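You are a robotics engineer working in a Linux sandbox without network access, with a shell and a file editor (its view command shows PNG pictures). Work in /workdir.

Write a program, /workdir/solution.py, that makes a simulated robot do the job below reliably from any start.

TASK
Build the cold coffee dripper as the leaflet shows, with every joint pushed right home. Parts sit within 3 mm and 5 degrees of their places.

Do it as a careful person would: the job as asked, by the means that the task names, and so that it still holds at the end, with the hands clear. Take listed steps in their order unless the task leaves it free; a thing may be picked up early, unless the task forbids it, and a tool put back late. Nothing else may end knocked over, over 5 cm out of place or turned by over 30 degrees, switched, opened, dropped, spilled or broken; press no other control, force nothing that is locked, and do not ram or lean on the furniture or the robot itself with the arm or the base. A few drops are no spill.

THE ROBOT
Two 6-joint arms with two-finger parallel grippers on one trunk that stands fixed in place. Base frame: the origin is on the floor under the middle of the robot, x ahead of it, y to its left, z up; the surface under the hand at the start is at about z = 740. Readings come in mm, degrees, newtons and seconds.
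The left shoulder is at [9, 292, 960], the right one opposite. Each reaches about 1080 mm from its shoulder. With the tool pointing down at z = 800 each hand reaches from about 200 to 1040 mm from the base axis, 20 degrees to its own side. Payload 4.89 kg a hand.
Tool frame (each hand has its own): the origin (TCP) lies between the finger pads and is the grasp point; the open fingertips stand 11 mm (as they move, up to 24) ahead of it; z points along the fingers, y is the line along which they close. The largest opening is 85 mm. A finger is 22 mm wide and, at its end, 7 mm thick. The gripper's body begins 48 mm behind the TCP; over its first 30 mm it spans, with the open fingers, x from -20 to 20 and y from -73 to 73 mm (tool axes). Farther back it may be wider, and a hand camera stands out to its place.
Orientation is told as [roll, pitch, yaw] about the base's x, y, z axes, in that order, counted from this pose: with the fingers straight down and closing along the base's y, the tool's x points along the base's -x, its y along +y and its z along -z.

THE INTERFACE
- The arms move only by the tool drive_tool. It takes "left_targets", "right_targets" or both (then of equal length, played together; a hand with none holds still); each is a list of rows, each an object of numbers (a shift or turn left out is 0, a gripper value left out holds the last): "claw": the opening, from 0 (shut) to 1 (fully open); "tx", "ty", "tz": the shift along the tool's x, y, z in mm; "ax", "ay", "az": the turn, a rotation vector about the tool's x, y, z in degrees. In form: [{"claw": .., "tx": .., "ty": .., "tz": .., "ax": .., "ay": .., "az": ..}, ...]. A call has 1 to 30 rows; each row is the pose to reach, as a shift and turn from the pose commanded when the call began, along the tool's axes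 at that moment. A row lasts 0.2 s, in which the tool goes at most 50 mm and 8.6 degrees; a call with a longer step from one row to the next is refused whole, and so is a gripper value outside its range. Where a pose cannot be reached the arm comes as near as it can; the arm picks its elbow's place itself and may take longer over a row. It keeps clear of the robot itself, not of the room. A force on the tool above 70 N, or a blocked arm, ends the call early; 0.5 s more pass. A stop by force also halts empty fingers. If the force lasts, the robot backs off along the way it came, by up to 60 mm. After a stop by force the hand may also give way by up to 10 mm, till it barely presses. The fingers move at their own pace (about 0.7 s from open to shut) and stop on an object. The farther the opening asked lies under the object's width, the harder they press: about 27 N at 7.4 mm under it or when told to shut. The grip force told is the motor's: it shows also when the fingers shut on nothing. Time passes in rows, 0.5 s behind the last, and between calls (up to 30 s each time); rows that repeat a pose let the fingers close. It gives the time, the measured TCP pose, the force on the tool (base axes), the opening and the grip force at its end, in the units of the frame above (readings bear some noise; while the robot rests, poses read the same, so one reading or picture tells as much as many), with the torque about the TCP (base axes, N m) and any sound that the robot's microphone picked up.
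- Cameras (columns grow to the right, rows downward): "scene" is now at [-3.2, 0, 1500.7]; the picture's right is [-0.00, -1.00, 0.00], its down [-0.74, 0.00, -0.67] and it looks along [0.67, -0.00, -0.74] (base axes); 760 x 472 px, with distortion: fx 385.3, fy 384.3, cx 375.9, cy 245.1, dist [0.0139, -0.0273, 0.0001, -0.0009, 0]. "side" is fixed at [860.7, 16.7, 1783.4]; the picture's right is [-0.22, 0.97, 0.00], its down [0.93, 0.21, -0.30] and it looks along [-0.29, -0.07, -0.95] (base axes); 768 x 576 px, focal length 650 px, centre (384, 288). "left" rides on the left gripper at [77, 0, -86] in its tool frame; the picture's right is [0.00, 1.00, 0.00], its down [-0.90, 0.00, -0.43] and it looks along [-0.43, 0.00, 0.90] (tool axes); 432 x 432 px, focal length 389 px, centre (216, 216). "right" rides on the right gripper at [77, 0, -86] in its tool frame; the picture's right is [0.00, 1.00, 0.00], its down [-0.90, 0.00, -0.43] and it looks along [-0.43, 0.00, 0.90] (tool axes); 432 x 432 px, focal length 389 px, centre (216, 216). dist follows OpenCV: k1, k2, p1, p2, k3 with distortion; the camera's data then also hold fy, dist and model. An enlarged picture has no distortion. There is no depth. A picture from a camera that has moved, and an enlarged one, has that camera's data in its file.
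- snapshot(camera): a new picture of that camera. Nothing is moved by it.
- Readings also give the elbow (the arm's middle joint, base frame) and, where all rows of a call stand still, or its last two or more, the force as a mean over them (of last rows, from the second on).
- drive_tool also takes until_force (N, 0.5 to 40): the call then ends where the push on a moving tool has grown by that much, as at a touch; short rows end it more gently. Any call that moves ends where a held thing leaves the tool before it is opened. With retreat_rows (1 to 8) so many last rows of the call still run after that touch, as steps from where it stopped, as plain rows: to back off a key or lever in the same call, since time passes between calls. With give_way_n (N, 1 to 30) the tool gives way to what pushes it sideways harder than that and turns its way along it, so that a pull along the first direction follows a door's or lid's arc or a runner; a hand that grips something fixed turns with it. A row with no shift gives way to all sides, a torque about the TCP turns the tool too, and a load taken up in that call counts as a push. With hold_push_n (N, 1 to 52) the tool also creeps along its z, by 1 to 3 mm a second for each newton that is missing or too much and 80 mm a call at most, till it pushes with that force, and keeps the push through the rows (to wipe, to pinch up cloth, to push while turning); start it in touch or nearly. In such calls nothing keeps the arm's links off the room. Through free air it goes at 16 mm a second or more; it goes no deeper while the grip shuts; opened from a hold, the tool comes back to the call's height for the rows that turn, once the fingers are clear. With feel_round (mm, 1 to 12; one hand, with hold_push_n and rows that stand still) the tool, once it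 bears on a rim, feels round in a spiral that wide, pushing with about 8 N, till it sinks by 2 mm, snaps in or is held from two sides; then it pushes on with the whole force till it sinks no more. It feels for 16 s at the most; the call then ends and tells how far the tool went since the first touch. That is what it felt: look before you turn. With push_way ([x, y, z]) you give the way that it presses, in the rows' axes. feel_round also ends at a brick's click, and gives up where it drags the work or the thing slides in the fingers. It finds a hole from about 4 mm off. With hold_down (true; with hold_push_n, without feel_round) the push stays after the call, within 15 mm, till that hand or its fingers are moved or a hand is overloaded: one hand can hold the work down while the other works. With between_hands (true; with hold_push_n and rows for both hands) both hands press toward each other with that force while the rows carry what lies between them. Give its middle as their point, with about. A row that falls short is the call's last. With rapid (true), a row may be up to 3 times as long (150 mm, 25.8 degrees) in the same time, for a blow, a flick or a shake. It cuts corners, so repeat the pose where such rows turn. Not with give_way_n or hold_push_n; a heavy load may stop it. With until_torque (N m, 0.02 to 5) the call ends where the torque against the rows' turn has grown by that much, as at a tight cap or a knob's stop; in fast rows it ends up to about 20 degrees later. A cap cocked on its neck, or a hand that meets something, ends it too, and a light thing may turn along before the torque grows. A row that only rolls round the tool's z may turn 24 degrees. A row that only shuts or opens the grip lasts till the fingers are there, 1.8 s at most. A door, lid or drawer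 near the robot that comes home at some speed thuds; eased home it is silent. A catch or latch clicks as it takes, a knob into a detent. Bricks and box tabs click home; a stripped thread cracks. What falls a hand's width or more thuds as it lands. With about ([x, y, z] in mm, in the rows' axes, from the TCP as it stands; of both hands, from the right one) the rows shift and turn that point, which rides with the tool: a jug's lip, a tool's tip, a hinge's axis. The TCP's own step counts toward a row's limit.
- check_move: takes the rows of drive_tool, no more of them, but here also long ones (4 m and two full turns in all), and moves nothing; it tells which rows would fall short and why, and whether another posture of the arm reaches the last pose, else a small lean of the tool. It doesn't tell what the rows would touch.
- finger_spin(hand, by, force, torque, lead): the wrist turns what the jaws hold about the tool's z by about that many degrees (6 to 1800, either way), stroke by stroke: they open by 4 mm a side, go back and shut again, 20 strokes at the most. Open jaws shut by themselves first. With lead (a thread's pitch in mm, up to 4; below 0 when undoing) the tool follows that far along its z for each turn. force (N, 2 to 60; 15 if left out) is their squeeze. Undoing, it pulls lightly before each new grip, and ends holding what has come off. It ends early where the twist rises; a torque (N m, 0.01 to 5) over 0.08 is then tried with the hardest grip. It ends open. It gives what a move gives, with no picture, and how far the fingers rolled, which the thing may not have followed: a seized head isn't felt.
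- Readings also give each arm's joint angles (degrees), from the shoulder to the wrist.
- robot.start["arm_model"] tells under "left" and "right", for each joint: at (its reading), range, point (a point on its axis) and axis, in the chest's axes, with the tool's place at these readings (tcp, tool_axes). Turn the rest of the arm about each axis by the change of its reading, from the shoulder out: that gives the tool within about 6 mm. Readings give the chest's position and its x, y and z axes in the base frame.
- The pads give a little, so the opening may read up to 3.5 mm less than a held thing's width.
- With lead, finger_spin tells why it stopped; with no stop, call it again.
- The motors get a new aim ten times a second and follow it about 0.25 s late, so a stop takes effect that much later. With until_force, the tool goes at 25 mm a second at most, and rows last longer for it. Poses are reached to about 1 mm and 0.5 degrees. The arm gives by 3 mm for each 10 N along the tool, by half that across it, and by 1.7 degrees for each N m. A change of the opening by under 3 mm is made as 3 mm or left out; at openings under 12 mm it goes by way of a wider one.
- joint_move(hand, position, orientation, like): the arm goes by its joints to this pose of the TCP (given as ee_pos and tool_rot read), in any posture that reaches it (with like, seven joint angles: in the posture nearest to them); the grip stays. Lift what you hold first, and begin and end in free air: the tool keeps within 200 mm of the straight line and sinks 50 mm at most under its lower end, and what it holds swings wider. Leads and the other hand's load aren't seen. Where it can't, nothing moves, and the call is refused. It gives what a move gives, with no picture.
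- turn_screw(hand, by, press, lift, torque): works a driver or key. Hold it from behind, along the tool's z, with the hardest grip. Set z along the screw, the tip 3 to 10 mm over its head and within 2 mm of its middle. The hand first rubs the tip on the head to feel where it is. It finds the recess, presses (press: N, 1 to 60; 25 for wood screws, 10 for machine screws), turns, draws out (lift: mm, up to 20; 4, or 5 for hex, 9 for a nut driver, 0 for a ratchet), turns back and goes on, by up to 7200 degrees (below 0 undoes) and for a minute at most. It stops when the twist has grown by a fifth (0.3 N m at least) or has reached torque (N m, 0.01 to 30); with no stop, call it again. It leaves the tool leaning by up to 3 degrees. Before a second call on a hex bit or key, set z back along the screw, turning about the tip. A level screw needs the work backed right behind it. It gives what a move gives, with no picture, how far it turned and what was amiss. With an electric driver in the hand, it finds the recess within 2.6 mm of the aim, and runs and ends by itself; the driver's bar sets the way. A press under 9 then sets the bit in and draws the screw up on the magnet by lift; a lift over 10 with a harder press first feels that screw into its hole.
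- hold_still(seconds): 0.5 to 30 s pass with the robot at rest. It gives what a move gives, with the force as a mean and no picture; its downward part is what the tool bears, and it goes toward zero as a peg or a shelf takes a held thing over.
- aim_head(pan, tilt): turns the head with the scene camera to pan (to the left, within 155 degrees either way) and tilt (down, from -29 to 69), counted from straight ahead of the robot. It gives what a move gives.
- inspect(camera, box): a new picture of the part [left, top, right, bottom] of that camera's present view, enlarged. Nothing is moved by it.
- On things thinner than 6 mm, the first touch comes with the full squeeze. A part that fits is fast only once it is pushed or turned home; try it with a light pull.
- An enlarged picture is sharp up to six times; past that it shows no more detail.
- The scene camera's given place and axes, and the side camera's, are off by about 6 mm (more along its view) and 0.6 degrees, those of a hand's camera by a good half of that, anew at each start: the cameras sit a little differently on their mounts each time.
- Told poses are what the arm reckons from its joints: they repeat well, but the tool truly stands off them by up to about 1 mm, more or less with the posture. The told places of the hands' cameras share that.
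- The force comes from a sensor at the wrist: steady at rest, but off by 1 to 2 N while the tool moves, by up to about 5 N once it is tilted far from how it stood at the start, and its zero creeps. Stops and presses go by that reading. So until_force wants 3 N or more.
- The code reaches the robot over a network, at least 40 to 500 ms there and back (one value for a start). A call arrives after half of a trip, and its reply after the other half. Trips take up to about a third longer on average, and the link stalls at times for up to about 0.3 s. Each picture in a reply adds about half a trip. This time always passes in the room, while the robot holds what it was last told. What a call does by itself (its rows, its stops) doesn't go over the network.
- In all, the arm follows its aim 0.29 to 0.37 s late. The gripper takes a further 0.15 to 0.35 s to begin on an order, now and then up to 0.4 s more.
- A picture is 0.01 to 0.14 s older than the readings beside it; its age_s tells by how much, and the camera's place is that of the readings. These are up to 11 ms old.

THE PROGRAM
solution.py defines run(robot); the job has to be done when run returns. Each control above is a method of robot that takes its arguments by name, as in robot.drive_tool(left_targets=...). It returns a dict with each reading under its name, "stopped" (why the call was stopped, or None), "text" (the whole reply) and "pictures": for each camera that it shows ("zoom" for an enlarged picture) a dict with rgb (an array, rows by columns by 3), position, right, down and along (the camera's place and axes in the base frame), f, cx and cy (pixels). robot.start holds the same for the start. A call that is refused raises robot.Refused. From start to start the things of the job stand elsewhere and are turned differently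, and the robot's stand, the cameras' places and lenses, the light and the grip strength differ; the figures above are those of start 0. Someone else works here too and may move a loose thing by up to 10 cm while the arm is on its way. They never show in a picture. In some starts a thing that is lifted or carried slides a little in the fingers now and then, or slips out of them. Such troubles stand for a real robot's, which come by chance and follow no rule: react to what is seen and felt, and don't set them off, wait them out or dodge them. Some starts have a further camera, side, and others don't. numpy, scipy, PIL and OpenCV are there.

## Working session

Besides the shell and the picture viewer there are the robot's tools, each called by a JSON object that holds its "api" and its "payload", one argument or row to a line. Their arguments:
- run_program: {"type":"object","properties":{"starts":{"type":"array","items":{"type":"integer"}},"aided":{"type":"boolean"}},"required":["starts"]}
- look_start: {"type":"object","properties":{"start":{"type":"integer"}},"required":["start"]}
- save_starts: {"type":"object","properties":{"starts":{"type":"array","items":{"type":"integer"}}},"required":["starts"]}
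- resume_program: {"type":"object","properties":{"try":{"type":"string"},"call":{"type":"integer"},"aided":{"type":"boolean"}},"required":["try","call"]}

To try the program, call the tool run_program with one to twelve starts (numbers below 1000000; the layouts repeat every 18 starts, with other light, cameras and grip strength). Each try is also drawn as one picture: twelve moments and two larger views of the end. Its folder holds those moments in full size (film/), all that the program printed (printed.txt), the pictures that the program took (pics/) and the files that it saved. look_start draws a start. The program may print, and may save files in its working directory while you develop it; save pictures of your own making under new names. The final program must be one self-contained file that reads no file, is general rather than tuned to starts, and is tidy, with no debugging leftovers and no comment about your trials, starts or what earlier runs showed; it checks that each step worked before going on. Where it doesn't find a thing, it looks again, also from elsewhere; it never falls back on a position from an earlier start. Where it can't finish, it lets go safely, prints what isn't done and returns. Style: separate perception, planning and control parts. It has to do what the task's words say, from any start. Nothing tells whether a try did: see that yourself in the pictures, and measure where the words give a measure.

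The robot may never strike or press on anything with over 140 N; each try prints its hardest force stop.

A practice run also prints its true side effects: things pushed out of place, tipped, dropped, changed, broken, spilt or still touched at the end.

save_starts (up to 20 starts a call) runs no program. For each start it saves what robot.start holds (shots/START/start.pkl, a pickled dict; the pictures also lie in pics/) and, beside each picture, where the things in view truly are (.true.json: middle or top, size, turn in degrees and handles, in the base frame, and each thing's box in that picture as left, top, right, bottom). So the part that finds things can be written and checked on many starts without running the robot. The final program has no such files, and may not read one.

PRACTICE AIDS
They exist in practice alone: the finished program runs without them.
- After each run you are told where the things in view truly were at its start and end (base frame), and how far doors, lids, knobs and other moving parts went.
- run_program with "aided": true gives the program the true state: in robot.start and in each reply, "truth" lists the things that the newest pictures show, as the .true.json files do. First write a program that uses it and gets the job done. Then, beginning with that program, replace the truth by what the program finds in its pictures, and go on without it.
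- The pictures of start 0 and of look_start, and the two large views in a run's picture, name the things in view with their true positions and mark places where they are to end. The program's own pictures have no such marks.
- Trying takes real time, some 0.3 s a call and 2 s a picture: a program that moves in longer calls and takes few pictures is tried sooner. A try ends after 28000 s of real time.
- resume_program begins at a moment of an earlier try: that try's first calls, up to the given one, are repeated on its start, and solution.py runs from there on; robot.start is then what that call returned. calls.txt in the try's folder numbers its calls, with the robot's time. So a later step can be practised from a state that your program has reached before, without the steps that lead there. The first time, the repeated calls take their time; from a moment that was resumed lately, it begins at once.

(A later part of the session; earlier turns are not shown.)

```bash
cd /workdir && grep -v '#DBG' src/d_scene.py
```

```text
def set_down(shape, attitudes, places, ground, rises=(0,)):
    """Trials with the shape's middle over each place, in each attitude, and by each rise above the ground."""
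    tiles = np.unique(places // 120, axis=0, return_inverse=True)[1].ravel()
    for attitude in attitudes:
        start = attitude @ shift(*-shape.middle)
        hull = apply(start, shape.hull)
        low = hull[hull[:, 2] < hull[:, 2].min() + 23]
        shifts = np.c_[places, (ground(places[:, None] + low[:, :2]) - low[:, 2]).max(axis=1)]
        for tile in np.unique(tiles):
            yield start, np.vstack([shifts[tiles == tile] + rise * UP for rise in rises])


def nearby(shape, guess, reach, angle, count=3):
    """Trials that are shifted from the guess by up to `reach`, and turned about each axis by up to the angle."""
    steps, angles = np.linspace(-reach, reach, 9), np.linspace(-angle, angle, count)
    return [(guess @ shift(*shape.middle) @ turn(*turns) @ shift(*-shape.middle), grid(steps, steps, steps[2:-2]))
            for turns in grid(angles, angles, (0,) if shape.is_round else angles)]


def usual_attitudes(shape):
    """Flat shapes lie on a face and round ones stand; a vessel may also lie on its side."""
    if not shape.is_round:
        return [turn(z=yaw) @ lying(shape) for yaw in range(0, 180, 5)]
    return [np.eye(4)] + [turn(z=yaw) @ turn(y=90) for yaw in range(0, 360, 8) if shape in VESSELS]


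def all_attitudes(shape):
    if shape.is_round:
        return [turn(z=yaw) @ turn(y=tilt) for tilt in range(0, 181, 15)
                for yaw in np.linspace(0, 360, 1 + int(0.6 * shape.radius * np.sin(np.radians(tilt))), endpoint=False)]
    poises = [turn(x=pitch) @ turn(y=roll) @ lying(shape) for pitch in range(-70, 71, 14) for roll in range(0, 180, 30)]
    return [turn(z=yaw) @ poise for yaw in range(0, 180, 10) for poise in poises + [np.eye(4)]]


@dataclass
class Search:
    """How to seek a part: in which attitudes and how far above the ground, at how many places that are a step
    apart, with what tolerance for its edges, how many guesses are followed up, and which support is enough."""
    attitudes: callable
    rises: tuple
    places: int
    step: float
    tolerance: float
    guesses: int
    enough: float


QUICK = Search(usual_attitudes, (0,), 5000, 4, 3, 12, 0.6)
THOROUGH = Search(all_attitudes, (0, 9, 18), 400, 8, 4.5, 24, 0.42)
CONVINCING = 0.7  # the support that leaves no doubt


def is_plausible(shape, found):
    """Whether a Fit from close by is worth acting on; the edges of vessels show less clearly."""
    return found.support > (0.55 if shape in VESSELS else 0.66)


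class Scene:
    """What is known of the things on the table."""

    def __init__(self):
        self.parts = new_kit()
        self.base = self.parts["base"]
        self.base.mounted = True
        self.table = Body(TABLE, shift(600, 0, TABLE_Z - TABLE.height))
        self.board, self.leaflet, self.fixtures = Body(BOARD), Body(LEAFLET), []

    def lay_out(self, board_pose):
        """Place the board with its fixtures, and expect the uprights in their holders."""
        self.board.pose = board_pose
        self.table.pose[2, 3] = board_pose[2, 3] - TABLE.height
        self.fixtures = [Body(shape, board_pose @ place) for shape, place in FIXTURES]
        for shape, places in HOLDERS.items():
            for part, place in zip((part for part in self.loose if part.shape is shape), places):
                part.pose = board_pose @ place @ shift(z=1.5)

    def put_base(self, base_pose):
        """Place the base, and expect the board round it."""
        self.base.pose = base_pose
        self.lay_out(base_pose @ inverse(BASE_ON_BOARD))

    @property
    def tower(self):
        return [part for part in self.parts.values() if part.mounted]

    @property
    def loose(self):
        return [part for part in self.parts.values() if not part.mounted]

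    def move_tower(self, move):
        for part in self.tower:
            part.pose = move @ part.pose

    def carriers(self, part):
        return [self.parts[name] for name in part.rests_on]

    def seat_of(self, part):
        """Where the part belongs, going by how the tops of its carriers stand."""
        offsets = [apply(carrier.pose - self.base.pose @ carrier.seat, (0, 0, carrier.shape.height))
                   for carrier in self.carriers(part)]
        return shift(*np.mean(offsets, axis=0)) @ self.base.pose @ part.seat

    def misfit(self, part):
        """How far a part stands beside its seat and above it, and by what angle it is turned."""
        off = untwist(inverse(self.seat_of(part)) @ part.pose)
        angle = angle_between(part.pose[:3, 2], UP) if part.shape.is_round else np.linalg.norm(off[3:])
        return np.hypot(*off[:2]), off[2], angle

    def leans(self, part, limit=1.6):
        """Whether the part is an upright that stands too far aslant for a plank to go onto it."""
        return isinstance(part.shape, Upright) and angle_between(part.pose[:3, 2], UP) > limit

    def is_aloft(self, shape, where):
        """Whether a shape at that pose is up on the tower."""
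        return apply(where, shape.hull)[:, 2].min() > self.base.pose[2, 3] + BASE.height + 10

    def things(self, but=None):
        """The known bodies that stand on the ground."""
        bodies = [*self.parts.values(), *self.fixtures, self.leaflet]
        return [body for body in bodies if body.pose is not None and body is not but]

    def grounds(self):
        return [body for body in (self.table, self.board) if body.pose is not None]

    def bodies(self, but=None):
        return self.things(but) + self.grounds()

    def ground(self, places):
        """The height of the table, the board or the tower's topmost plate at places (x, y)."""
        heights = np.full(places.shape[:-1], self.board.pose[2, 3])
        for body in (self.board, *(part for part in self.tower if isinstance(part.shape, Plate))):
            over = (np.abs((places - body.pose[:2, 3]) @ body.pose[:2, :2]) < body.shape.half[:2]).all(axis=-1)
            heights[over] = body.pose[2, 3] + body.shape.height
        return heights

    def resting(self, shape, attitude, place):
        """The pose of a shape that rests in that attitude with its middle over the place."""
        start, shifts = next(set_down(shape, [attitude], place[None], self.ground))
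        return shift(*shifts[0]) @ start

    def settled(self, shape, measured):
        """A measured pose, raised if it would reach a little into the ground."""
        hull = apply(measured, shape.hull)
        depths = self.ground(hull[:, :2]) - hull[:, 2]
        return shift(z=depths[depths < 2].max(initial=0)) @ measured

    def free_places(self, part):
        """The roomiest place (x, y) on either half of the board."""
        places = self.places_round(self.board.middle, 105, 330)[::3]
        points = np.c_[places, self.ground(places)]
        room = np.min([body.distance(points) for body in self.things(but=part)]
                      + [self.base.distance(points) - 50], axis=0)
        left = places[:, 1] > self.board.middle[1]
        return [places[half][np.argmax(room[half])] for half in (left, ~left)]

    def zones(self, scale):
        """The corners of patches that together cover the board, and its surroundings as far as the scale says."""
        return [apply(self.board.pose, grid((x - 130, x + 130), (y - 180, y + 180), (0, 70)) * (scale, scale, 1))
                for x, y in ((-115, 340), (115, 340), (115, 0), (-115, 0), (-115, -340), (115, -340))]

    def find_base(self, views, places, yaws):
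        height = TABLE_Z + BOARD.height
        trials = set_down(BASE, [turn(z=yaw) for yaw in yaws], places, lambda at: np.full(at.shape[:-1], height))
        maps = edge_maps(views, (*places.mean(axis=0), height), 4)
        return best_fit(BASE, likely_poses(BASE, trials, maps, 4, 8), views, (8, 8, 4, FIXED, FIXED, 3))

    def find_board(self, views):
        """The board's Fit with its fixtures, wherever on it the base has been put."""
        shifts = grid(np.arange(-120, 121, 4), np.arange(-120, 121, 4), (0,))
        trials = [(shift(*self.board.pose[:3, 3]) @ turn(z=yaw), shifts) for yaw in np.arange(-12, 12.1, 0.75)]
        guesses = likely_poses(BOARD, trials, edge_maps(views, self.board.middle, 4), 4, 10)
        fits = [fit([Body(BOARD, guess), *(Body(shape, guess @ place) for shape, place in FIXTURES)], views,
                    (5, 5, FIXED, FIXED, FIXED, 1), reach=5) for guess in (self.board.pose, *guesses)]
        return max(fits, key=lambda found: found.support)

    def find_leaflet(self, views):
        frame = self.board.pose
        shifts = grid(np.arange(160, 330, 6), np.arange(-220, 220, 6), (0,)) @ frame[:3, :3].T
        trials = [(frame @ turn(z=yaw) @ LEAFLET_LEAN, shifts) for yaw in range(-24, 25, 2)]
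        maps = edge_maps(views, apply(frame, (300, 0, 130)), 6)
        return best_fit(LEAFLET, likely_poses(LEAFLET, trials, maps, 4, 10), views, (8, 8, 2, 0.5, 1, 2))

    def places_round(self, middle, half_x, half_y):
        """A fine grid of places (x, y), along the board's axes."""
        offsets = grid(np.arange(-half_x, half_x + 1, 4), np.arange(-half_y, half_y + 1, 4))
        return middle[:2] + offsets @ self.board.pose[:2, :2].T

    def is_possible(self, part, where):
        """Whether the part would be over the table, and in the way of nothing, at that pose."""
        core = apply(where, part.shape.middle + part.shape.half * grid(*[(-0.6, 0, 0.6)] * 3))
        solids = [body for body in self.bodies(but=part) if body not in self.fixtures + self.carriers(part)]
        inside = np.any([body.distance(core) < 0 for body in solids], axis=0)
        place = (core.mean(axis=0) - self.board.middle)[:2]
        return inside.mean() < 0.25 and (TABLE_TOP[0] < place).all() and (place < TABLE_TOP[1]).all()

    def busy_places(self, part, maps, places, count):
        """So many of the places that are free for the part, round which the views show the most unexplained edges."""
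        points = np.c_[places, self.ground(places) + 20]
        clutter, in_sight = np.sum([edge_map.clutter(points, 35 * edge_map.view.scale_at(points.mean(axis=0)))
                                    * edge_map.view.frames(points)[None] for edge_map in maps], axis=0)
        merit = clutter / (in_sight + 0.5)
        for body in self.things(but=part):
            merit[body.distance(points) < -5] = 0
        for mirage in part.mirages:
            merit[np.linalg.norm(places - mirage[:2], axis=1) < 30] = 0
        return places[np.argsort(-merit)[:count]]

    def fit_part(self, part, guesses, views, spread, allowed=None):
        """The best Fit from the guesses, and from the poses in which the part looks nearly the same."""
        shape, others = part.shape, self.things(but=part)
        found = best_fit(shape, guesses, views, spread, others, allowed=allowed)
        if found.pose is None:
            return found
        alike = [found.pose @ move for move in LOOKALIKES.get(shape, [shift()])]
        return best_fit(shape, alike, views, spread, others, allowed=allowed)

    def search(self, part, views, area, how, aloft=()):
        """The best Fit of a part on the ground between two corners (x, y), or in the trials `aloft`."""
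        shape, middle, known = part.shape, (*area.mean(axis=0), TABLE_Z + 30), [*self.things(but=part), self.board]
        coarse = edge_maps(views, middle, how.tolerance, known)
        places = self.busy_places(part, coarse, grid(*(np.arange(*ends, how.step) for ends in area.T)), how.places)
        trials = [*set_down(shape, how.attitudes(shape), places, self.ground, how.rises), *aloft]
        guesses = likely_poses(shape, trials, coarse, how.guesses, 2 * how.step)
        if how is THOROUGH:
            fine = edge_maps(views, middle, 2, known)
            guesses = sum((likely_poses(shape, nearby(shape, guess, 8, 6), fine, 1, 0) for guess in guesses), [])
        return self.fit_part(part, guesses, views, (4, 4, 3, 6, 6, 6), lambda found: self.is_possible(part, found.pose))

    def doubted(self, views):
        """The loose parts that the views do not clearly show where they are thought to be."""
        doubtful = []
        for part in self.loose:
            if part.pose is not None:
                found = fit([part], views, (3, 3, 2, 3, 3, 3), self.things(but=part))
                if found.support > QUICK.enough:
                    part.pose = found.pose
                else:
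                    doubtful.append(part)
        return doubtful

    def find_missing(self, views, zones):
        """Seek in the zones the loose parts whose poses are not known; gives the finds that are open to doubt."""
        corners, doubtful = np.vstack(zones)[:, :2], []
        area = np.clip([corners.min(axis=0), corners.max(axis=0)], *self.board.middle[:2] + TABLE_TOP)
        for how in (QUICK, THOROUGH):
            fits, sought = {}, [part for part in self.loose if part.pose is None]
            while sought:
                fits.update({part: self.search(part, views, area, how) for part in sought if part not in fits})
                best = max(sought, key=lambda part: fits[part].support)
                if fits[best].support < how.enough:
                    break
                best.pose = fits[best].pose
                sought.remove(best)
                if fits[best].support < CONVINCING:
                    doubtful.append(best)
                fits = {part: found for part, found in fits.items()
                        if found.pose is None or self.is_possible(part, found.pose)}
        return doubtful

    def refine(self, part, views, guess):
        """The best Fit of a part that is within a centimetre of the guessed pose."""
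        maps = edge_maps(views, guess[:3, 3], 1.5)
        guesses = likely_poses(part.shape, nearby(part.shape, guess, 10, 5), maps, 5, 2)
        return self.fit_part(part, [guess, *guesses], views, (3, 3, 2, 4, 4, 4))

    def refine_widely(self, part, views):
        """The best Fit of a loose part, which may also have been nudged or have toppled."""
        found = self.refine(part, views, part.pose)
        if found.support < CONVINCING:
            area = part.middle[:2] + np.array([[-40], [40]])
            other = self.search(part, views, area, THOROUGH, nearby(part.shape, part.pose, 32, 36, count=7))
            if other.support > found.support:
                return self.refine(part, views, other.pose)
        return found

    def refine_held(self, held, view):
        """The Fit of a held Body, which may have slid or swung between the finger pads."""
        tool = view.tool
        shifts = grid(np.arange(-20, 21, 2), (0,), np.arange(-12, 41, 2)) @ tool[:3, :3].T
        trials = [(tool @ turn(y=angle) @ inverse(tool) @ held.pose, shifts) for angle in range(-30, 31, 3)]
        guesses = likely_poses(held.shape, trials, edge_maps([view], held.middle, 1.5), 8, 2)
        slid = best_fit(held.shape, [held.pose, *guesses], [view], (2, 0.4, 1, 0.4, 2, 0.4), frame=tool)
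        fast = fit([held], [view], (0.3, 0.3, 0.15, 0.2, 0.3, 0.2), reach=2, frame=tool)
        return slid if slid.support > fast.support + 0.04 else fast

    def align_tower(self, part, views, others=()):
        """Move the tower to where the views show the parts that take this one; gives their support."""
        bodies = self.carriers(part)
        if bodies[0].shape is TANK:
            bodies += self.carriers(bodies[0])
        slack = (1.5, 1.5, 1.0 if len(views) > 1 else 0.2, FIXED, FIXED, FIXED if bodies[0].shape.is_round else 0.3)
        others = [*(body for body in self.tower if body not in bodies), *others]

        def fit_after(move):
            found = fit([Body(body.shape, move @ body.pose) for body in bodies], views, slack, others)
            return Fit(found.pose, found.move @ move, found.support)

        found = fit_after(shift())
        if found.support < 0.5:
            shifted = (fit_after(shift(*offset)) for offset in grid(*[np.arange(-10, 11, 5)] * 2))
            found = max((each for each in shifted if each.support > 0.6), key=lambda each: each.support, default=found)
        if found.support > 0.4:
            self.move_tower(found.move)
        return found.support
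```

```bash
cd /workdir && grep -v '#DBG' src/e_planning.py
```

```text
# ======================================================================================
# Planning
# ======================================================================================

STANDOFF = 75.0  # how far before a part the open fingers line up
RELEASE_PLAY = 14.0  # how much wider than a part they open to let it go
HEADROOM = 60.0  # hands and loads keep clear of anything this high, known or not
SLIDE_ROOM = 20.0


@dataclass
class Posture:
    """How an arm stands at a stack of tool poses. Strain is 0 at ease and 1 at the limit of its reach."""
    strain: np.ndarray
    roll: np.ndarray
    links: np.ndarray


class Arm:
    """The kinematics of one arm, with the elbow up."""

    UPPER, FORE, OFFSET, WRIST, TOOL = 425.0, 392.0, 134.0, 100.0, 242.0
    LINK_RADII = np.array([58, 58, 58, 52, 50, 50, 55])

    def __init__(self, side, start):
        chest = pose(start["chest position"], np.array(start["chest axes"]).T)
        self.foot = apply(chest, start["arm_model"][side]["point"][0])
        self.sign = 1 if side == "left" else -1
        self.rest = shift(*self.foot + (360, self.sign * 180, 120)) @ turn(z=self.sign * 30) @ POINTING_DOWN

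    def _frame(self, places, axes):
        """The wrist's centre, the way ahead of the arm, its left, and the wrist's middle axis."""
        centre = places - self.TOOL * axes
        x, y = (centre - self.foot)[:, :2].T
        heading = np.arctan2(y, x) + self.sign * np.arcsin(np.minimum(self.OFFSET / np.hypot(x, y), 1))
        ahead = np.c_[np.cos(heading), np.sin(heading), np.zeros_like(heading)]
        left = np.cross(UP, ahead)
        return centre, ahead, left, unit(np.cross(axes, left))

    def posture(self, tools):
        tools = np.reshape(tools, (-1, 4, 4))
        axes = tools[:, :3, 2]
        centre, ahead, left, middle = self._frame(tools[:, :3, 3], axes)
        knee = centre - self.WRIST * middle
        wrist = knee + self.sign * self.OFFSET * left
        out, up = np.sum((wrist - self.foot) * ahead, axis=1), wrist[:, 2] - self.foot[2]
        span = np.hypot(out, up)
        bend = np.arccos(np.clip((span ** 2 - self.UPPER ** 2 - self.FORE ** 2) / (2 * self.UPPER * self.FORE), -1, 1))
        lift = np.arctan2(up, out) + np.arctan2(self.FORE * np.sin(bend), self.UPPER + self.FORE * np.cos(bend))
        elbow = self.foot + self.UPPER * (np.cos(lift)[:, None] * ahead + np.sin(lift)[:, None] * UP)
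        roll = np.degrees(np.arctan2(-np.sum(middle * tools[:, :3, 1], axis=1),
                                     -np.sum(middle * tools[:, :3, 0], axis=1)))
        near_trunk = (self.foot[0] + 280 - centre[:, 0]) / 70
        strain = np.max([np.zeros_like(span), (span - 730) / 80, (330 - span) / 120, (np.abs(roll) - 130) / 40,
                         (np.abs(angle_between(axes, left) - 90) - 35) / 30, near_trunk], axis=0)
        forearm = [wrist + share * (elbow - wrist) for share in (0, 0.2, 0.4, 0.6, 0.8)]
        return Posture(strain, roll, np.stack([centre, knee, *forearm], axis=1))

    def line(self, start, goal, step, step_angle):
        """Poses on the straight way to the goal; the wrist rolls the way round that it can."""
        rolls = self.posture([start, goal]).roll
        tilt = angle_between(start[:3, 2], goal[:3, 2])
        count = max(1, int(np.ceil(np.linalg.norm(goal[:3, 3] - start[:3, 3]) / step)))
        count = max(count, int(np.ceil(np.hypot(tilt, rolls[1] - rolls[0]) / step_angle)))
        while True:
            share = np.linspace(0, 1, count + 1)[:, None]
            places = start[:3, 3] + share * (goal[:3, 3] - start[:3, 3])
            axes = unit(start[:3, 2] + share * (goal[:3, 2] - start[:3, 2]))
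            middle, roll = self._frame(places, axes)[3], np.radians(rolls[0] + share * (rolls[1] - rolls[0]))
            x = -np.cos(roll) * middle - np.sin(roll) * np.cross(middle, axes)
            poses = np.tile(np.eye(4), (count + 1, 1, 1))
            poses[:, :3] = np.stack([x, np.cross(axes, x), axes, places], axis=2)
            turns = Rotation.from_matrix(poses[:, :3, :3])
            if np.degrees((turns[:-1].inv() * turns[1:]).magnitude().max()) <= step_angle or count > 400:
                return poses[1:]
            count += 1 + count // 5


def gripper_spheres(opening):
    """Rows of (x, y, z, radius) in the tool's frame that enclose the gripper and its camera."""
    inner, tip = opening / 2, fingertip(opening)
    finger = np.vstack([grid((-10, 0, 10), (inner + 1, inner + 6), (tip - 1,), (1,)),
                        grid((-7.5, 0, 7.5), (inner + 3.5,), tip - np.array([6, 14, 22, 30]), (3.5,)),
                        grid((0,), (inner + 9,), tip - np.array([14, 24, 34]), (9,)),
                        grid((-8, 8), (inner + 17,), (tip - 48,), (13,)),
                        grid((0,), (15, 35, 54), (-68,), (20,)), (0, 56, -85, 16)])
    body = [(0, 0, -95, 48), (0, 0, -135, 50), (0, 0, -185, 50), (-40, 0, -102, 27),
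            (50, 0, -105, 30), (82, 0, -97, 34)]
    return np.vstack([finger, finger * (1, -1, 1, 1), body])


def load_spheres(load):
    """The same for a held Body, whose pose is given in the tool's frame, with room for it to slide."""
    points = np.vstack([apply(shift(z=slide) @ load.pose, load.shape.hull) for slide in (0, SLIDE_ROOM)])
    return np.c_[points, np.zeros(len(points))]


def gaps(arm, tools, spheres, bodies):
    """For each tool pose and body, how far the hand's spheres and the arm's links stay from it."""
    tools = np.reshape(tools, (-1, 4, 4))
    centres = np.einsum("nij,kj->nki", tools[:, :3, :3], spheres[:, :3]) + tools[:, None, :3, 3]
    centres = np.concatenate([centres, arm.posture(tools).links], axis=1)
    radii = np.broadcast_to(np.r_[spheres[:, 3], arm.LINK_RADII], centres.shape[:2])
    least = np.full((len(tools), len(bodies)), 50.0)
    for column, body in zip(least.T, bodies):
        near = np.linalg.norm(centres - body.middle, axis=-1) - radii - body.shape.radius < 50
        np.minimum.at(column, near.nonzero()[0], body.distance(centres[near]) - radii[near])
    return least


def clearance(arm, tools, spheres, bodies):
    """For each tool pose, the least of these gaps."""
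    return gaps(arm, tools, spheres, bodies).min(axis=1, initial=50)


def sidestep(arm, tool, spheres, bodies):
    """The nearest pose, within easy reach of the given one, at which nothing overhangs the hand or its load."""
    here = gaps(arm, tool, spheres, bodies)[0]
    apart = [body for body, gap in zip(bodies, here) if gap > 4]

    def headroom(place):
        return clearance(arm, [shift(z=rise) @ place for rise in range(0, 300, 10)], spheres, apart).min()

    if headroom(tool) < 1:
        for reach, bearing in product((20, 40, 60, 90), range(0, 360, 30)):
            aside = shift(*apply(turn(z=bearing), (reach, 0, 0))) @ tool
            way = arm.line(tool, aside, 5, 6)
            if (gaps(arm, way, spheres, bodies) > np.minimum(here - 1, 6)).all() and headroom(aside) > 10:
                return aside
    return tool


def plan_route(arm, start, goal, spheres, bodies):
    """Poses that lead to the goal: into the open, up, across at the lowest height that is clear, down and in."""
    first, last = (sidestep(arm, tool, spheres, bodies) for tool in (start, goal))
    at_first, at_last = clearance(arm, [first, last], spheres, bodies)
    limit = max(1.0, arm.posture([first, last]).strain.max() + 0.02)
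    clutter = Body(TABLE, shift(600, 0, TABLE_Z + BOARD.height + HEADROOM - TABLE.height))

    def lifted(tool, height, draw_in):
        inward = draw_in * unit((arm.foot - tool[:3, 3]) * (1, 1, 0))
        return shift(*inward[:2], max(height - tool[2, 3], 0)) @ tool

    def is_clear(a, b, margin, more=()):
        poses = np.vstack([[a], arm.line(a, b, 12, 6)])
        return (arm.posture(poses).strain.max() < limit
                and clearance(arm, poses, spheres, [*bodies, *more]).min() >= margin)

    for margin, slack in ((22, 2), (10, 7)):
        for draw_in in (0, 60, 150):
            for height in np.arange(min(start[2, 3], goal[2, 3]), 1300, 25):
                up, over = lifted(first, height, draw_in), lifted(last, height, draw_in)
                if (is_clear(up, over, margin, [clutter]) and is_clear(first, up, min(margin, at_first) - slack)
                        and is_clear(over, last, min(margin, at_last) - slack)):
                    return [first] * (first is not start) + [up, over, last] + [goal] * (last is not goal)
    raise NoWay("there is no clear way for the hand")


def aiming(target, distance, yaw, lean):
    """The tool's pose that has the target in the middle of its camera's picture, at that distance."""
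    attitude = turn(z=yaw) @ POINTING_DOWN @ turn(y=lean)
    return shift(*target - apply(attitude @ HAND_CAMERA, (0, 0, distance))) @ attitude


def plan_viewpoints(arm, start, points, distance, bodies, blockers, count=2, slant=28):
    """Tool poses from which the camera sees the points out of differing ways, at about that slant."""
    target = (points.min(axis=0) + points.max(axis=0)) / 2
    options = grid(distance * np.array([1, 1.2, 1.5]), np.arange(-180, 180, 20), (-25, -10, 5, 22))
    tools = np.array([aiming(target, *option) for option in options])
    posture = arm.posture(tools)
    usable = (posture.strain < 0.9) & (clearance(arm, tools, gripper_spheres(FULL_OPENING), bodies) > 25)
    if not usable.any():
        raise Trouble("the camera cannot be brought there")
    tools, roll = tools[usable], posture.roll[usable]
    eyes = (tools @ HAND_CAMERA)[:, :3, 3]
    sample = points[::max(1, len(points) // 30)]
    hidden = np.array([1 - unhidden(sample, eye, blockers).mean() for eye in eyes])
    cost = (8 * hidden + posture.strain[usable] + 3 * options[usable, 0] / distance
            + np.abs(angle_between(eyes - target, UP) - slant) / 25)
    chosen, last = [], arm.posture(start).roll[0]
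    for _ in range(count):
        best = np.argmin(cost + np.abs(roll - last) / 150)
        cost += np.maximum(40 - angle_between(eyes - target, eyes[best] - target), 0) / 8
        last = roll[best]
        chosen.append(tools[best])
    return chosen


def equal_yaws(shape):
    """The turns about its axis after which a shape looks the same."""
    return np.arange(0, 360, 15 if shape.is_round else 180)


def equal_poses(part):
    """Poses that look the same as the part's own, to be gripped from their upper end."""
    shape, axis = part.shape, part.pose[:3, 2]
    if shape.is_round:
        level = unit(np.cross(UP, axis) + (0, 1e-6, 0))
        return [pose(part.pose[:3, 3], np.c_[np.cross(level, axis), level, axis])]
    flipped = part.pose @ shift(z=shape.height) @ turn(x=180)
    return [each for each in (part.pose, flipped) if each[2, 2] > -0.5]


def awkwardness(arm, tools, spheres, things, grounds, rise=0.0):
    """A cost for each tool pose, infinite if it cannot be reached along the tool's z or from `rise` above."""
    poses = np.stack([tools @ shift(z=-back) for back in np.linspace(0, STANDOFF, 4)] + [shift(z=rise) @ tools], axis=1)
    strain = arm.posture(poses).strain.reshape(len(tools), -1).max(axis=1)
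    gap, above = (clearance(arm, poses, spheres, bodies).reshape(len(tools), -1).min(axis=1)
                  for bodies in (things, grounds))
    cost = (2 * strain ** 2 + (np.maximum(12 - gap, 0) / 5) ** 2 + np.maximum(1.5 - above, 0)
            + (angle_between(tools[:, :3, 2], -UP) / 40) ** 2)
    return np.where((strain < 1) & (gap > 1) & (above > -0.5), cost, np.inf)


@dataclass
class Transfer:
    """How a part is to be moved from `start`: the arm, the part's width in the grip, the fingers' opening
    on the way in, the tool's pose on the part, and how far the part is turned about its axis at the goal."""
    cost: float
    arm: Arm
    width: float
    opening: float
    start: np.ndarray
    grip: np.ndarray
    goal_turn: np.ndarray


def plan_transfer(arms, part, goal, scene, options, start=None):
    """The easiest Transfer of a part to a goal pose with one of the holds in `options`, or None."""
    body = Body(part.shape, part.pose if start is None else start)
    things, grounds, yaws, transfers = scene.things(but=part), scene.grounds(), equal_yaws(part.shape), []
    for arm, hold in product(arms, options):
        grips = np.array([turn(z=yaw) @ hold.tool for yaw in yaws])
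        setting = awkwardness(arm, goal @ grips, gripper_spheres(hold.width + RELEASE_PLAY), things, grounds, rise=50)
        if np.isinf(setting).all():
            continue
        for start, play in product(equal_poses(body), (27, 12, 6)):
            tools = start @ grips
            taking = awkwardness(arm, tools, gripper_spheres(hold.width + play), things, grounds, rise=40)
            taking[clearance(arm, tools, gripper_spheres(hold.width), grounds) < -0.3] = np.inf
            for failed in part.failed_grips:
                taking += 10 * (np.abs(tools - failed) < (0.3, 0.3, 0.3, 15)).all(axis=(1, 2))
            rolling = np.abs(arm.posture(tools).roll[:, None] - arm.posture(goal @ grips).roll)
            reaching = np.linalg.norm(body.middle - arm.foot)
            costs = taking[:, None] + setting + rolling / 200 + hold.cost + 20 / play + reaching / 300
            take, put = np.unravel_index(np.argmin(costs), costs.shape)
            transfers.append(Transfer(costs[take, put], arm, hold.width, hold.width + play, start, grips[take],
                                      turn(z=yaws[put] - yaws[take])))
    return min((each for each in transfers if np.isfinite(each.cost)), key=lambda each: each.cost, default=None)


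def plan_detour(arms, part, seat, scene):
    """A Transfer to a free place, and the pose there, from which the part can be taken to its seat."""
    shape, best = part.shape, (np.inf, None, None)
    for place, (release, rest) in product(scene.free_places(part), laying_attitudes(part.shape)):
        goal, settled = (scene.resting(shape, attitude, place) for attitude in (release, rest))
        first = plan_transfer(arms, part, goal, scene, HOLDS[shape] + TURNING_HOLDS[shape])
        if first and first.cost < best[0]:
            second = plan_transfer(arms, part, seat, scene, HOLDS[shape], start=settled)
            if second and first.cost + second.cost < best[0]:
                best = (first.cost + second.cost, first, goal)
    return best[1:]


def plan_unjamming(part, seat):
    """For a part that is caught askew on its joint, the pose in line with the joint and just clear of it; else None."""
    offset = part.middle - apply(seat, part.shape.middle)
    seats = [seat @ turn(z=yaw) for yaw in equal_yaws(part.shape)]
    angles = [np.linalg.norm(untwist(inverse(each) @ part.pose)[3:]) for each in seats]
    if np.linalg.norm(offset) < part.entry + 8 and min(angles) < 25:
        return shift(z=max(offset[2], part.entry) + 2) @ seats[np.argmin(angles)]
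    return None


def shoving_ways(part):
    """The level directions in which a part can be pushed without swinging round."""
    if part.shape.is_round:
        return [turn(z=bearing)[:3, 0] for bearing in range(0, 360, 30)]
    return [side * unit(axis * (1, 1, 0)) for axis in part.pose[:3, :3].T if abs(axis[2]) < 0.7 for side in (1, -1)]


def shove_length(part, way, scene):
    """How far a part had best be pushed that way before it meets anything, and the room that it gains by it."""
    lengths = np.arange(0, 171, 10)
    moves, hull = lengths[:, None] * way, apply(part.pose, part.shape.hull)
    bulk = np.vstack([part.middle + share * (hull - part.middle) for share in (0.35, 0.7, 1)])
    spaces = np.array([body.distance(bulk + moves[:, None]).min(axis=1) for body in scene.bodies(but=part)])
    free = (spaces > np.minimum(spaces[:, :1], 0) - 1).all(axis=0) & (scene.board.distance(part.middle + moves) < 50)
    room = np.min([body.distance(part.middle + moves) for body in scene.things(but=part)], axis=0).clip(max=80)
    gains = (room - room[0] - lengths / 20) * np.cumprod(free)
    return lengths[np.argmax(gains)], gains.max()


def plan_shove(arms, part, scene):
    """The arm, and the poses between which its shut fingers push a part along the ground into the open; or None."""
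    things, grounds, hull, shoves = scene.things(but=part), scene.grounds(), apply(part.pose, part.shape.hull), []
    pushers = np.array([turn(z=yaw) @ hold.tool for yaw in range(0, 360, 30) for hold in holds(0, 0, -3, 0, 15, 30)])
    for way, arm in product(shoving_ways(part), arms):
        length, gain = shove_length(part, way, scene)
        rear = part.middle + way * ((hull - part.middle) @ way).min()
        stops = [shift(*(rear + ahead * way)[:2], hull[:, 2].min()) @ pushers for ahead in np.linspace(-20, length, 6)]
        costs = np.max([awkwardness(arm, stop, gripper_spheres(0), things, grounds) for stop in stops], axis=0)
        best = np.argmin(costs)
        if length and np.isfinite(costs[best]):
            shoves.append((costs[best] - gain / 3, arm, stops[0][best], stops[-1][best]))
    return min(shoves, key=lambda shove: shove[0])[1:] if shoves else None


def laying_attitudes(shape):
    """Pairs of the attitude in which a part may be let go on the ground, and that in which it comes to rest."""
    upright = [(np.eye(4), np.eye(4))]
    if shape in (SPREADER, LID):
        return upright + [(turn(z=yaw) @ turn(y=tilt), np.eye(4)) for yaw in range(0, 360, 90) for tilt in (35, 65)]
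    if shape.is_round:
        return upright * (shape is BEAKER) + [(turn(z=yaw) @ turn(y=90),) * 2 for yaw in range(0, 360, 60)]
    return [(turn(z=yaw) @ turn(y=roll) @ lying(shape), turn(z=yaw) @ lying(shape))
            for yaw in range(0, 360, 90) for roll in (0, 50)]


def plan_press(arms, part, base, preferred):
    """The arm, and the poses in which its shut fingers bear on the part's places to be pressed."""
    top = pose(apply(part.pose, (0, 0, part.shape.height - part.mouth)), base.pose[:3, :3])
    tools = np.array([[top @ shift(y=y) @ turn(z=yaw) @ POINTING_DOWN @ shift(z=-fingertip(0)) for y in part.press_at]
                      for yaw in 90 + equal_yaws(part.shape)])
    costs = [[2 * posture.strain.max() + np.abs(posture.roll).max() / 300 + (arm is not preferred)
              for posture in map(arm.posture, tools)] for arm in arms]
    arm, yaw = np.unravel_index(np.argmin(costs), np.shape(costs))
    return arms[arm], tools[yaw]
```

{"api": "run_program", "payload": {
  "starts": [136,137,138,139,140,141,142,143,144]
}}

```text
start 136: the program ran to its end; ended at 1053 s after 499 calls; force stops 0; side effects: none; picture: runs/035_start136/film.png
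truly, at the start (base frame, mm): dripper base middle [693.0, 16.0, 761.0], turned -89.0 degrees; coffee beaker middle [571.0, 219.0, 786.0], turned -12.0 degrees; tall upright middle [660.0, 266.0, 807.0], turned -89.0 degrees; tall upright middle [659.0, 336.0, 807.0], turned -89.0 degrees; wide plank middle [856.0, 184.0, 756.0], turned 107.0 degrees; short upright middle [665.0, -234.0, 801.0], turned -89.0 degrees; short upright middle [666.0, -304.0, 801.0], turned -89.0 degrees; narrow plank middle [841.0, -41.0, 756.0], turned -14.0 degrees; filter cup middle [639.0, 480.0, 765.0], turned -178.0 degrees; drip spreader middle [581.0, -220.0, 762.0], turned 117.0 degrees; drip tank middle [751.0, -270.0, 792.0], turned 113.0 degrees; drip tank lid middle [575.0, 83.0, 763.0], turned -124.0 degrees; coffee dripper parts board middle [723.0, 16.0, 756.0], turned -89.0 degrees
truly, at the end (base frame, mm): dripper base middle [694.0, 16.0, 761.0], turned -89.0 degrees; coffee beaker middle [694.0, 15.0, 802.0], turned -30.0 degrees; tall upright middle [694.0, -46.0, 816.0], turned -90.0 degrees; tall upright middle [693.0, 78.0, 816.0], turned -89.0 degrees; wide plank middle [694.0, 16.0, 866.0], turned 91.0 degrees; short upright middle [693.0, 58.0, 910.0], turned -89.0 degrees; short upright middle [694.0, -26.0, 910.0], turned -89.0 degrees; narrow plank middle [694.0, 16.0, 954.0], turned -89.0 degrees; filter cup middle [694.0, 16.0, 883.0], turned 34.0 degrees; drip spreader middle [694.0, 16.0, 921.0], turned 141.0 degrees; drip tank middle [694.0, 16.0, 983.0], turned 137.0 degrees; drip tank lid middle [694.0, 16.0, 1032.0], turned -126.0 degrees
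The dripper is built.

start 137: the program ran to its end; ended at 1063 s after 544 calls; force stops 0; side effects: none; picture: runs/035_start137/film.png
truly, at the start (base frame, mm): dripper base middle [599.0, -15.0, 761.0], turned -91.0 degrees; coffee beaker middle [489.0, 13.0, 786.0], turned 116.0 degrees; tall upright middle [574.0, 236.0, 807.0], turned -91.0 degrees; tall upright middle [576.0, 306.0, 807.0], turned -91.0 degrees; wide plank middle [746.0, -35.0, 756.0], turned -63.0 degrees; short upright middle [563.0, -264.0, 801.0], turned -91.0 degrees; short upright middle [562.0, -334.0, 801.0], turned -91.0 degrees; narrow plank middle [785.0, -342.0, 755.0], turned 167.0 degrees; filter cup middle [478.0, 306.0, 782.0], turned 8.0 degrees; drip spreader middle [636.0, -333.0, 762.0], turned -93.0 degrees; drip tank middle [477.0, -296.0, 792.0], turned 109.0 degrees; drip tank lid middle [476.0, -158.0, 763.0], turned 112.0 degrees; coffee dripper parts board middle [629.0, -15.0, 756.0], turned -91.0 degrees
truly, at the end (base frame, mm): dripper base middle [600.0, -14.0, 761.0], turned -91.0 degrees; coffee beaker middle [600.0, -15.0, 802.0], turned 124.0 degrees; tall upright middle [598.0, -76.0, 816.0], turned -91.0 degrees; tall upright middle [601.0, 48.0, 816.0], turned -91.0 degrees; wide plank middle [600.0, -14.0, 866.0], turned -91.0 degrees; short upright middle [601.0, 28.0, 910.0], turned -91.0 degrees; short upright middle [599.0, -56.0, 910.0], turned -92.0 degrees; narrow plank middle [600.0, -14.0, 954.0], turned -91.0 degrees; filter cup middle [600.0, -14.0, 883.0], turned -15.0 degrees; drip spreader middle [600.0, -14.0, 921.0], turned -78.0 degrees; drip tank middle [601.0, -14.0, 983.0], turned 133.0 degrees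; drip tank lid middle [601.0, -14.0, 1032.0], turned 121.0 degrees
Trouble with the spreader: it is not between the fingers.
The dripper is built.

start 138: the program ran to its end; ended at 1433 s after 648 calls; force stops 0; side effects: none; picture: runs/035_start138/film.png
truly, at the start (base frame, mm): dripper base middle [600.0, -32.0, 761.0], turned -90.0 degrees; coffee beaker middle [453.0, 45.0, 782.0], turned -64.0 degrees; tall upright middle [570.0, 218.0, 807.0], turned -90.0 degrees; tall upright middle [571.0, 288.0, 807.0], turned -90.0 degrees; wide plank middle [747.0, 99.0, 756.0], turned -77.0 degrees; short upright middle [570.0, -282.0, 801.0], turned -90.0 degrees; short upright middle [570.0, -352.0, 801.0], turned -90.0 degrees; narrow plank middle [784.0, -420.0, 755.0], turned -107.0 degrees; filter cup middle [604.0, 414.0, 768.0], turned -173.0 degrees; drip spreader middle [647.0, -365.0, 762.0], turned 28.0 degrees; drip tank middle [748.0, -246.0, 792.0], turned 154.0 degrees; drip tank lid middle [475.0, -71.0, 763.0], turned -143.0 degrees; coffee dripper parts board middle [630.0, -32.0, 756.0], turned -90.0 degrees; coffee dripper leaflet middle [943.0, 67.0, 873.0], turned -86.0 degrees
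truly, at the end (base frame, mm): dripper base middle [601.0, -32.0, 761.0], turned -90.0 degrees; coffee beaker middle [602.0, -33.0, 802.0], turned -63.0 degrees; tall upright middle [601.0, -94.0, 816.0], turned -90.0 degrees; tall upright middle [601.0, 30.0, 816.0], turned -90.0 degrees; wide plank middle [601.0, -32.0, 866.0], turned -90.0 degrees; short upright middle [602.0, 10.0, 910.0], turned -90.0 degrees; short upright middle [602.0, -74.0, 910.0], turned -90.0 degrees; narrow plank middle [602.0, -32.0, 954.0], turned -90.0 degrees; filter cup middle [601.0, -32.0, 883.0], turned 116.0 degrees; drip spreader middle [601.0, -32.0, 921.0], turned 61.0 degrees; drip tank middle [602.0, -32.0, 983.0], turned -27.0 degrees; drip tank lid middle [602.0, -32.0, 1032.0], turned -146.0 degrees
Trouble with the narrow plank: it slipped out of the fingers.
Trouble with the tank: it slipped out of the fingers.
Trouble with the tank: the right hand did not arrive (stopped in row 3 (right hand): the held thing left the tool; the commanded pose is now the measured one).
The dripper is built.

start 139: the program ran to its end; ended at 1182 s after 495 calls; force stops 0; side effects: none; picture: runs/035_start139/film.png
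truly, at the start (base frame, mm): dripper base middle [586.0, 53.0, 761.0], turned -88.0 degrees; coffee beaker middle [463.0, 39.0, 786.0], turned 48.0 degrees; tall upright middle [548.0, 301.0, 807.0], turned -88.0 degrees; tall upright middle [545.0, 371.0, 807.0], turned -88.0 degrees; wide plank middle [731.0, 166.0, 756.0], turned 109.0 degrees; short upright middle [565.0, -198.0, 801.0], turned -88.0 degrees; short upright middle [567.0, -268.0, 801.0], turned -88.0 degrees; narrow plank middle [763.0, -12.0, 756.0], turned 97.0 degrees; filter cup middle [692.0, 391.0, 782.0], turned 74.0 degrees; drip spreader middle [737.0, -262.0, 762.0], turned -115.0 degrees; drip tank middle [597.0, -144.0, 778.0], turned 70.0 degrees; drip tank lid middle [485.0, -74.0, 763.0], turned -138.0 degrees; coffee dripper parts board middle [616.0, 54.0, 756.0], turned -88.0 degrees; coffee dripper leaflet middle [928.0, 84.0, 873.0], turned -89.0 degrees
truly, at the end (base frame, mm): dripper base middle [587.0, 52.0, 761.0], turned -88.0 degrees; coffee beaker middle [588.0, 52.0, 802.0], turned 62.0 degrees; tall upright middle [590.0, -9.0, 816.0], turned -88.0 degrees; tall upright middle [585.0, 115.0, 816.0], turned -88.0 degrees; wide plank middle [588.0, 53.0, 866.0], turned 92.0 degrees; short upright middle [586.0, 95.0, 910.0], turned -88.0 degrees; short upright middle [589.0, 11.0, 910.0], turned -88.0 degrees; narrow plank middle [588.0, 53.0, 954.0], turned 92.0 degrees; filter cup middle [588.0, 53.0, 883.0], turned 42.0 degrees; drip spreader middle [588.0, 53.0, 921.0], turned -86.0 degrees; drip tank middle [588.0, 53.0, 983.0], turned 14.0 degrees; drip tank lid middle [588.0, 53.0, 1032.0], turned -131.0 degrees
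The dripper is built.

start 140: the program ran to its end; ended at 1213 s after 564 calls; force stops 0; side effects: none; picture: runs/035_start140/film.png
truly, at the start (base frame, mm): dripper base middle [588.0, 25.0, 761.0], turned -92.0 degrees; coffee beaker middle [700.0, -28.0, 786.0], turned 31.0 degrees; tall upright middle [565.0, 275.0, 807.0], turned -92.0 degrees; tall upright middle [567.0, 345.0, 807.0], turned -92.0 degrees; wide plank middle [673.0, 194.0, 756.0], turned -174.0 degrees; short upright middle [552.0, -224.0, 801.0], turned -92.0 degrees; short upright middle [550.0, -294.0, 801.0], turned -92.0 degrees; narrow plank middle [770.0, -177.0, 756.0], turned 93.0 degrees; filter cup middle [487.0, 343.0, 782.0], turned 107.0 degrees; drip spreader middle [467.0, -287.0, 762.0], turned 78.0 degrees; drip tank middle [753.0, -320.0, 792.0], turned -95.0 degrees; drip tank lid middle [593.0, -136.0, 763.0], turned 6.0 degrees; coffee dripper parts board middle [618.0, 24.0, 756.0], turned -92.0 degrees; coffee dripper leaflet middle [961.0, 15.0, 873.0], turned -97.0 degrees
truly, at the end (base frame, mm): dripper base middle [589.0, 25.0, 761.0], turned -91.0 degrees; coffee beaker middle [590.0, 25.0, 802.0], turned 34.0 degrees; tall upright middle [588.0, -37.0, 816.0], turned -92.0 degrees; tall upright middle [591.0, 87.0, 816.0], turned -91.0 degrees; wide plank middle [590.0, 26.0, 866.0], turned 89.0 degrees; short upright middle [591.0, 68.0, 910.0], turned -92.0 degrees; short upright middle [589.0, -16.0, 910.0], turned -92.0 degrees; narrow plank middle [590.0, 26.0, 954.0], turned 88.0 degrees; filter cup middle [590.0, 25.0, 883.0], turned 69.0 degrees; drip spreader middle [590.0, 26.0, 921.0], turned 102.0 degrees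; drip tank middle [590.0, 26.0, 983.0], turned -67.0 degrees; drip tank lid middle [590.0, 26.0, 1032.0], turned 21.0 degrees
Trouble with the right short upright: it slipped out of the fingers.
The dripper is built.

start 141: the program ran to its end; ended at 1175 s after 530 calls; force stops 0; side effects: none; picture: runs/035_start141/film.png
truly, at the start (base frame, mm): dripper base middle [545.0, -40.0, 761.0], turned -90.0 degrees; coffee beaker middle [416.0, 67.0, 786.0], turned 12.0 degrees; tall upright middle [515.0, 210.0, 807.0], turned -90.0 degrees; tall upright middle [515.0, 280.0, 807.0], turned -90.0 degrees; wide plank middle [696.0, -83.0, 756.0], turned 65.0 degrees; short upright middle [515.0, -290.0, 801.0], turned -90.0 degrees; short upright middle [515.0, -360.0, 801.0], turned -90.0 degrees; narrow plank middle [405.0, -75.0, 754.0], turned 92.0 degrees; filter cup middle [522.0, 338.0, 782.0], turned 75.0 degrees; drip spreader middle [650.0, -345.0, 762.0], turned 158.0 degrees; drip tank middle [441.0, -376.0, 792.0], turned 154.0 degrees; drip tank lid middle [564.0, -192.0, 763.0], turned 147.0 degrees; coffee dripper parts board middle [575.0, -40.0, 756.0], turned -90.0 degrees; coffee dripper leaflet middle [884.0, -49.0, 873.0], turned -90.0 degrees
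truly, at the end (base frame, mm): dripper base middle [546.0, -40.0, 761.0], turned -90.0 degrees; coffee beaker middle [546.0, -40.0, 802.0], turned 12.0 degrees; tall upright middle [546.0, -102.0, 816.0], turned -90.0 degrees; tall upright middle [546.0, 22.0, 816.0], turned -90.0 degrees; wide plank middle [546.0, -40.0, 866.0], turned 90.0 degrees; short upright middle [546.0, 2.0, 910.0], turned -90.0 degrees; short upright middle [547.0, -82.0, 910.0], turned -90.0 degrees; narrow plank middle [547.0, -40.0, 954.0], turned 90.0 degrees; filter cup middle [547.0, -40.0, 883.0], turned 32.0 degrees; drip spreader middle [547.0, -40.0, 921.0], turned -170.0 degrees; drip tank middle [547.0, -40.0, 983.0], turned -161.0 degrees; drip tank lid middle [547.0, -40.0, 1032.0], turned 163.0 degrees
Trouble with the spreader: it slipped out of the fingers.
The dripper is built.

start 142: the program ran to its end; ended at 1152 s after 520 calls; force stops 0; side effects: none; picture: runs/035_start142/film.png
truly, at the start (base frame, mm): dripper base middle [546.0, 14.0, 761.0], turned -89.0 degrees; coffee beaker middle [402.0, 98.0, 784.0], turned 37.0 degrees; tall upright middle [514.0, 264.0, 807.0], turned -89.0 degrees; tall upright middle [513.0, 334.0, 807.0], turned -89.0 degrees; wide plank middle [715.0, 141.0, 756.0], turned 94.0 degrees; short upright middle [518.0, -236.0, 801.0], turned -89.0 degrees; short upright middle [519.0, -306.0, 801.0], turned -89.0 degrees; narrow plank middle [656.0, -91.0, 756.0], turned -77.0 degrees; filter cup middle [451.0, 398.0, 782.0], turned 151.0 degrees; drip spreader middle [610.0, -259.0, 762.0], turned -16.0 degrees; drip tank middle [707.0, -234.0, 792.0], turned 92.0 degrees; drip tank lid middle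 [408.0, -126.0, 761.0], turned -93.0 degrees; coffee dripper leaflet middle [891.0, 9.0, 873.0], turned -89.0 degrees; coffee dripper parts board middle [576.0, 14.0, 756.0], turned -89.0 degrees
truly, at the end (base frame, mm): dripper base middle [547.0, 14.0, 761.0], turned -89.0 degrees; coffee beaker middle [547.0, 14.0, 802.0], turned 34.0 degrees; tall upright middle [548.0, -48.0, 816.0], turned -90.0 degrees; tall upright middle [546.0, 76.0, 816.0], turned -89.0 degrees; wide plank middle [547.0, 14.0, 866.0], turned 90.0 degrees; short upright middle [547.0, 56.0, 910.0], turned -89.0 degrees; short upright middle [548.0, -28.0, 910.0], turned -89.0 degrees; narrow plank middle [547.0, 14.0, 954.0], turned -89.0 degrees; filter cup middle [547.0, 14.0, 883.0], turned 107.0 degrees; drip spreader middle [548.0, 14.0, 921.0], turned 15.0 degrees; drip tank middle [548.0, 14.0, 983.0], turned -129.0 degrees; drip tank lid middle [548.0, 14.0, 1032.0], turned -93.0 degrees
The dripper is built.

start 143: the program ran to its end; ended at 1046 s after 492 calls; force stops 0; side effects: none; picture: runs/035_start143/film.png
truly, at the start (base frame, mm): dripper base middle [531.0, 44.0, 761.0], turned -90.0 degrees; coffee beaker middle [414.0, 254.0, 786.0], turned 74.0 degrees; tall upright middle [504.0, 294.0, 807.0], turned -90.0 degrees; tall upright middle [504.0, 364.0, 807.0], turned -90.0 degrees; wide plank middle [693.0, 113.0, 756.0], turned -80.0 degrees; short upright middle [499.0, -206.0, 801.0], turned -90.0 degrees; short upright middle [499.0, -276.0, 801.0], turned -90.0 degrees; narrow plank middle [704.0, -51.0, 756.0], turned 87.0 degrees; filter cup middle [640.0, 360.0, 782.0], turned -11.0 degrees; drip spreader middle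 [717.0, -191.0, 762.0], turned 164.0 degrees; drip tank middle [543.0, -146.0, 778.0], turned -113.0 degrees; drip tank lid middle [437.0, -135.0, 763.0], turned -141.0 degrees; coffee dripper leaflet middle [892.0, 162.0, 873.0], turned -89.0 degrees; coffee dripper parts board middle [561.0, 44.0, 756.0], turned -90.0 degrees
truly, at the end (base frame, mm): dripper base middle [532.0, 44.0, 761.0], turned -90.0 degrees; coffee beaker middle [533.0, 44.0, 802.0], turned 59.0 degrees; tall upright middle [532.0, -18.0, 816.0], turned -90.0 degrees; tall upright middle [533.0, 106.0, 816.0], turned -90.0 degrees; wide plank middle [533.0, 45.0, 866.0], turned -90.0 degrees; short upright middle [533.0, 87.0, 910.0], turned -91.0 degrees; short upright middle [533.0, 3.0, 910.0], turned -91.0 degrees; narrow plank middle [533.0, 45.0, 954.0], turned 89.0 degrees; filter cup middle [533.0, 45.0, 883.0], turned -41.0 degrees; drip spreader middle [533.0, 45.0, 921.0], turned -170.0 degrees; drip tank middle [533.0, 45.0, 983.0], turned -124.0 degrees; drip tank lid middle [533.0, 45.0, 1032.0], turned -129.0 degrees
The dripper is built.

start 144: the program ran to its end; ended at 1029 s after 488 calls; force stops 0; side effects: none; picture: runs/035_start144/film.png
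truly, at the start (base frame, mm): dripper base middle [645.0, -47.0, 761.0], turned -89.0 degrees; coffee beaker middle [528.0, 95.0, 786.0], turned 42.0 degrees; tall upright middle [610.0, 203.0, 807.0], turned -89.0 degrees; tall upright middle [609.0, 273.0, 807.0], turned -89.0 degrees; wide plank middle [773.0, 33.0, 756.0], turned 88.0 degrees; short upright middle [619.0, -297.0, 801.0], turned -89.0 degrees; short upright middle [620.0, -367.0, 801.0], turned -89.0 degrees; narrow plank middle [801.0, -168.0, 756.0], turned 54.0 degrees; filter cup middle [735.0, 330.0, 782.0], turned 111.0 degrees; drip spreader middle [692.0, -327.0, 762.0], turned -111.0 degrees; drip tank middle [804.0, -290.0, 792.0], turned 56.0 degrees; drip tank lid middle [523.0, -167.0, 763.0], turned -178.0 degrees; coffee dripper parts board middle [675.0, -46.0, 756.0], turned -89.0 degrees
truly, at the end (base frame, mm): dripper base middle [646.0, -47.0, 761.0], turned -89.0 degrees; coffee beaker middle [646.0, -47.0, 802.0], turned 31.0 degrees; tall upright middle [647.0, -109.0, 816.0], turned -89.0 degrees; tall upright middle [644.0, 15.0, 816.0], turned -89.0 degrees; wide plank middle [646.0, -47.0, 866.0], turned 91.0 degrees; short upright middle [645.0, -5.0, 910.0], turned -89.0 degrees; short upright middle [647.0, -88.0, 910.0], turned -89.0 degrees; narrow plank middle [646.0, -47.0, 954.0], turned 91.0 degrees; filter cup middle [646.0, -47.0, 883.0], turned 82.0 degrees; drip spreader middle [646.0, -47.0, 921.0], turned -88.0 degrees; drip tank middle [646.0, -46.0, 983.0], turned 82.0 degrees; drip tank lid middle [646.0, -46.0, 1032.0], turned -171.0 degrees
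The dripper is built.
```

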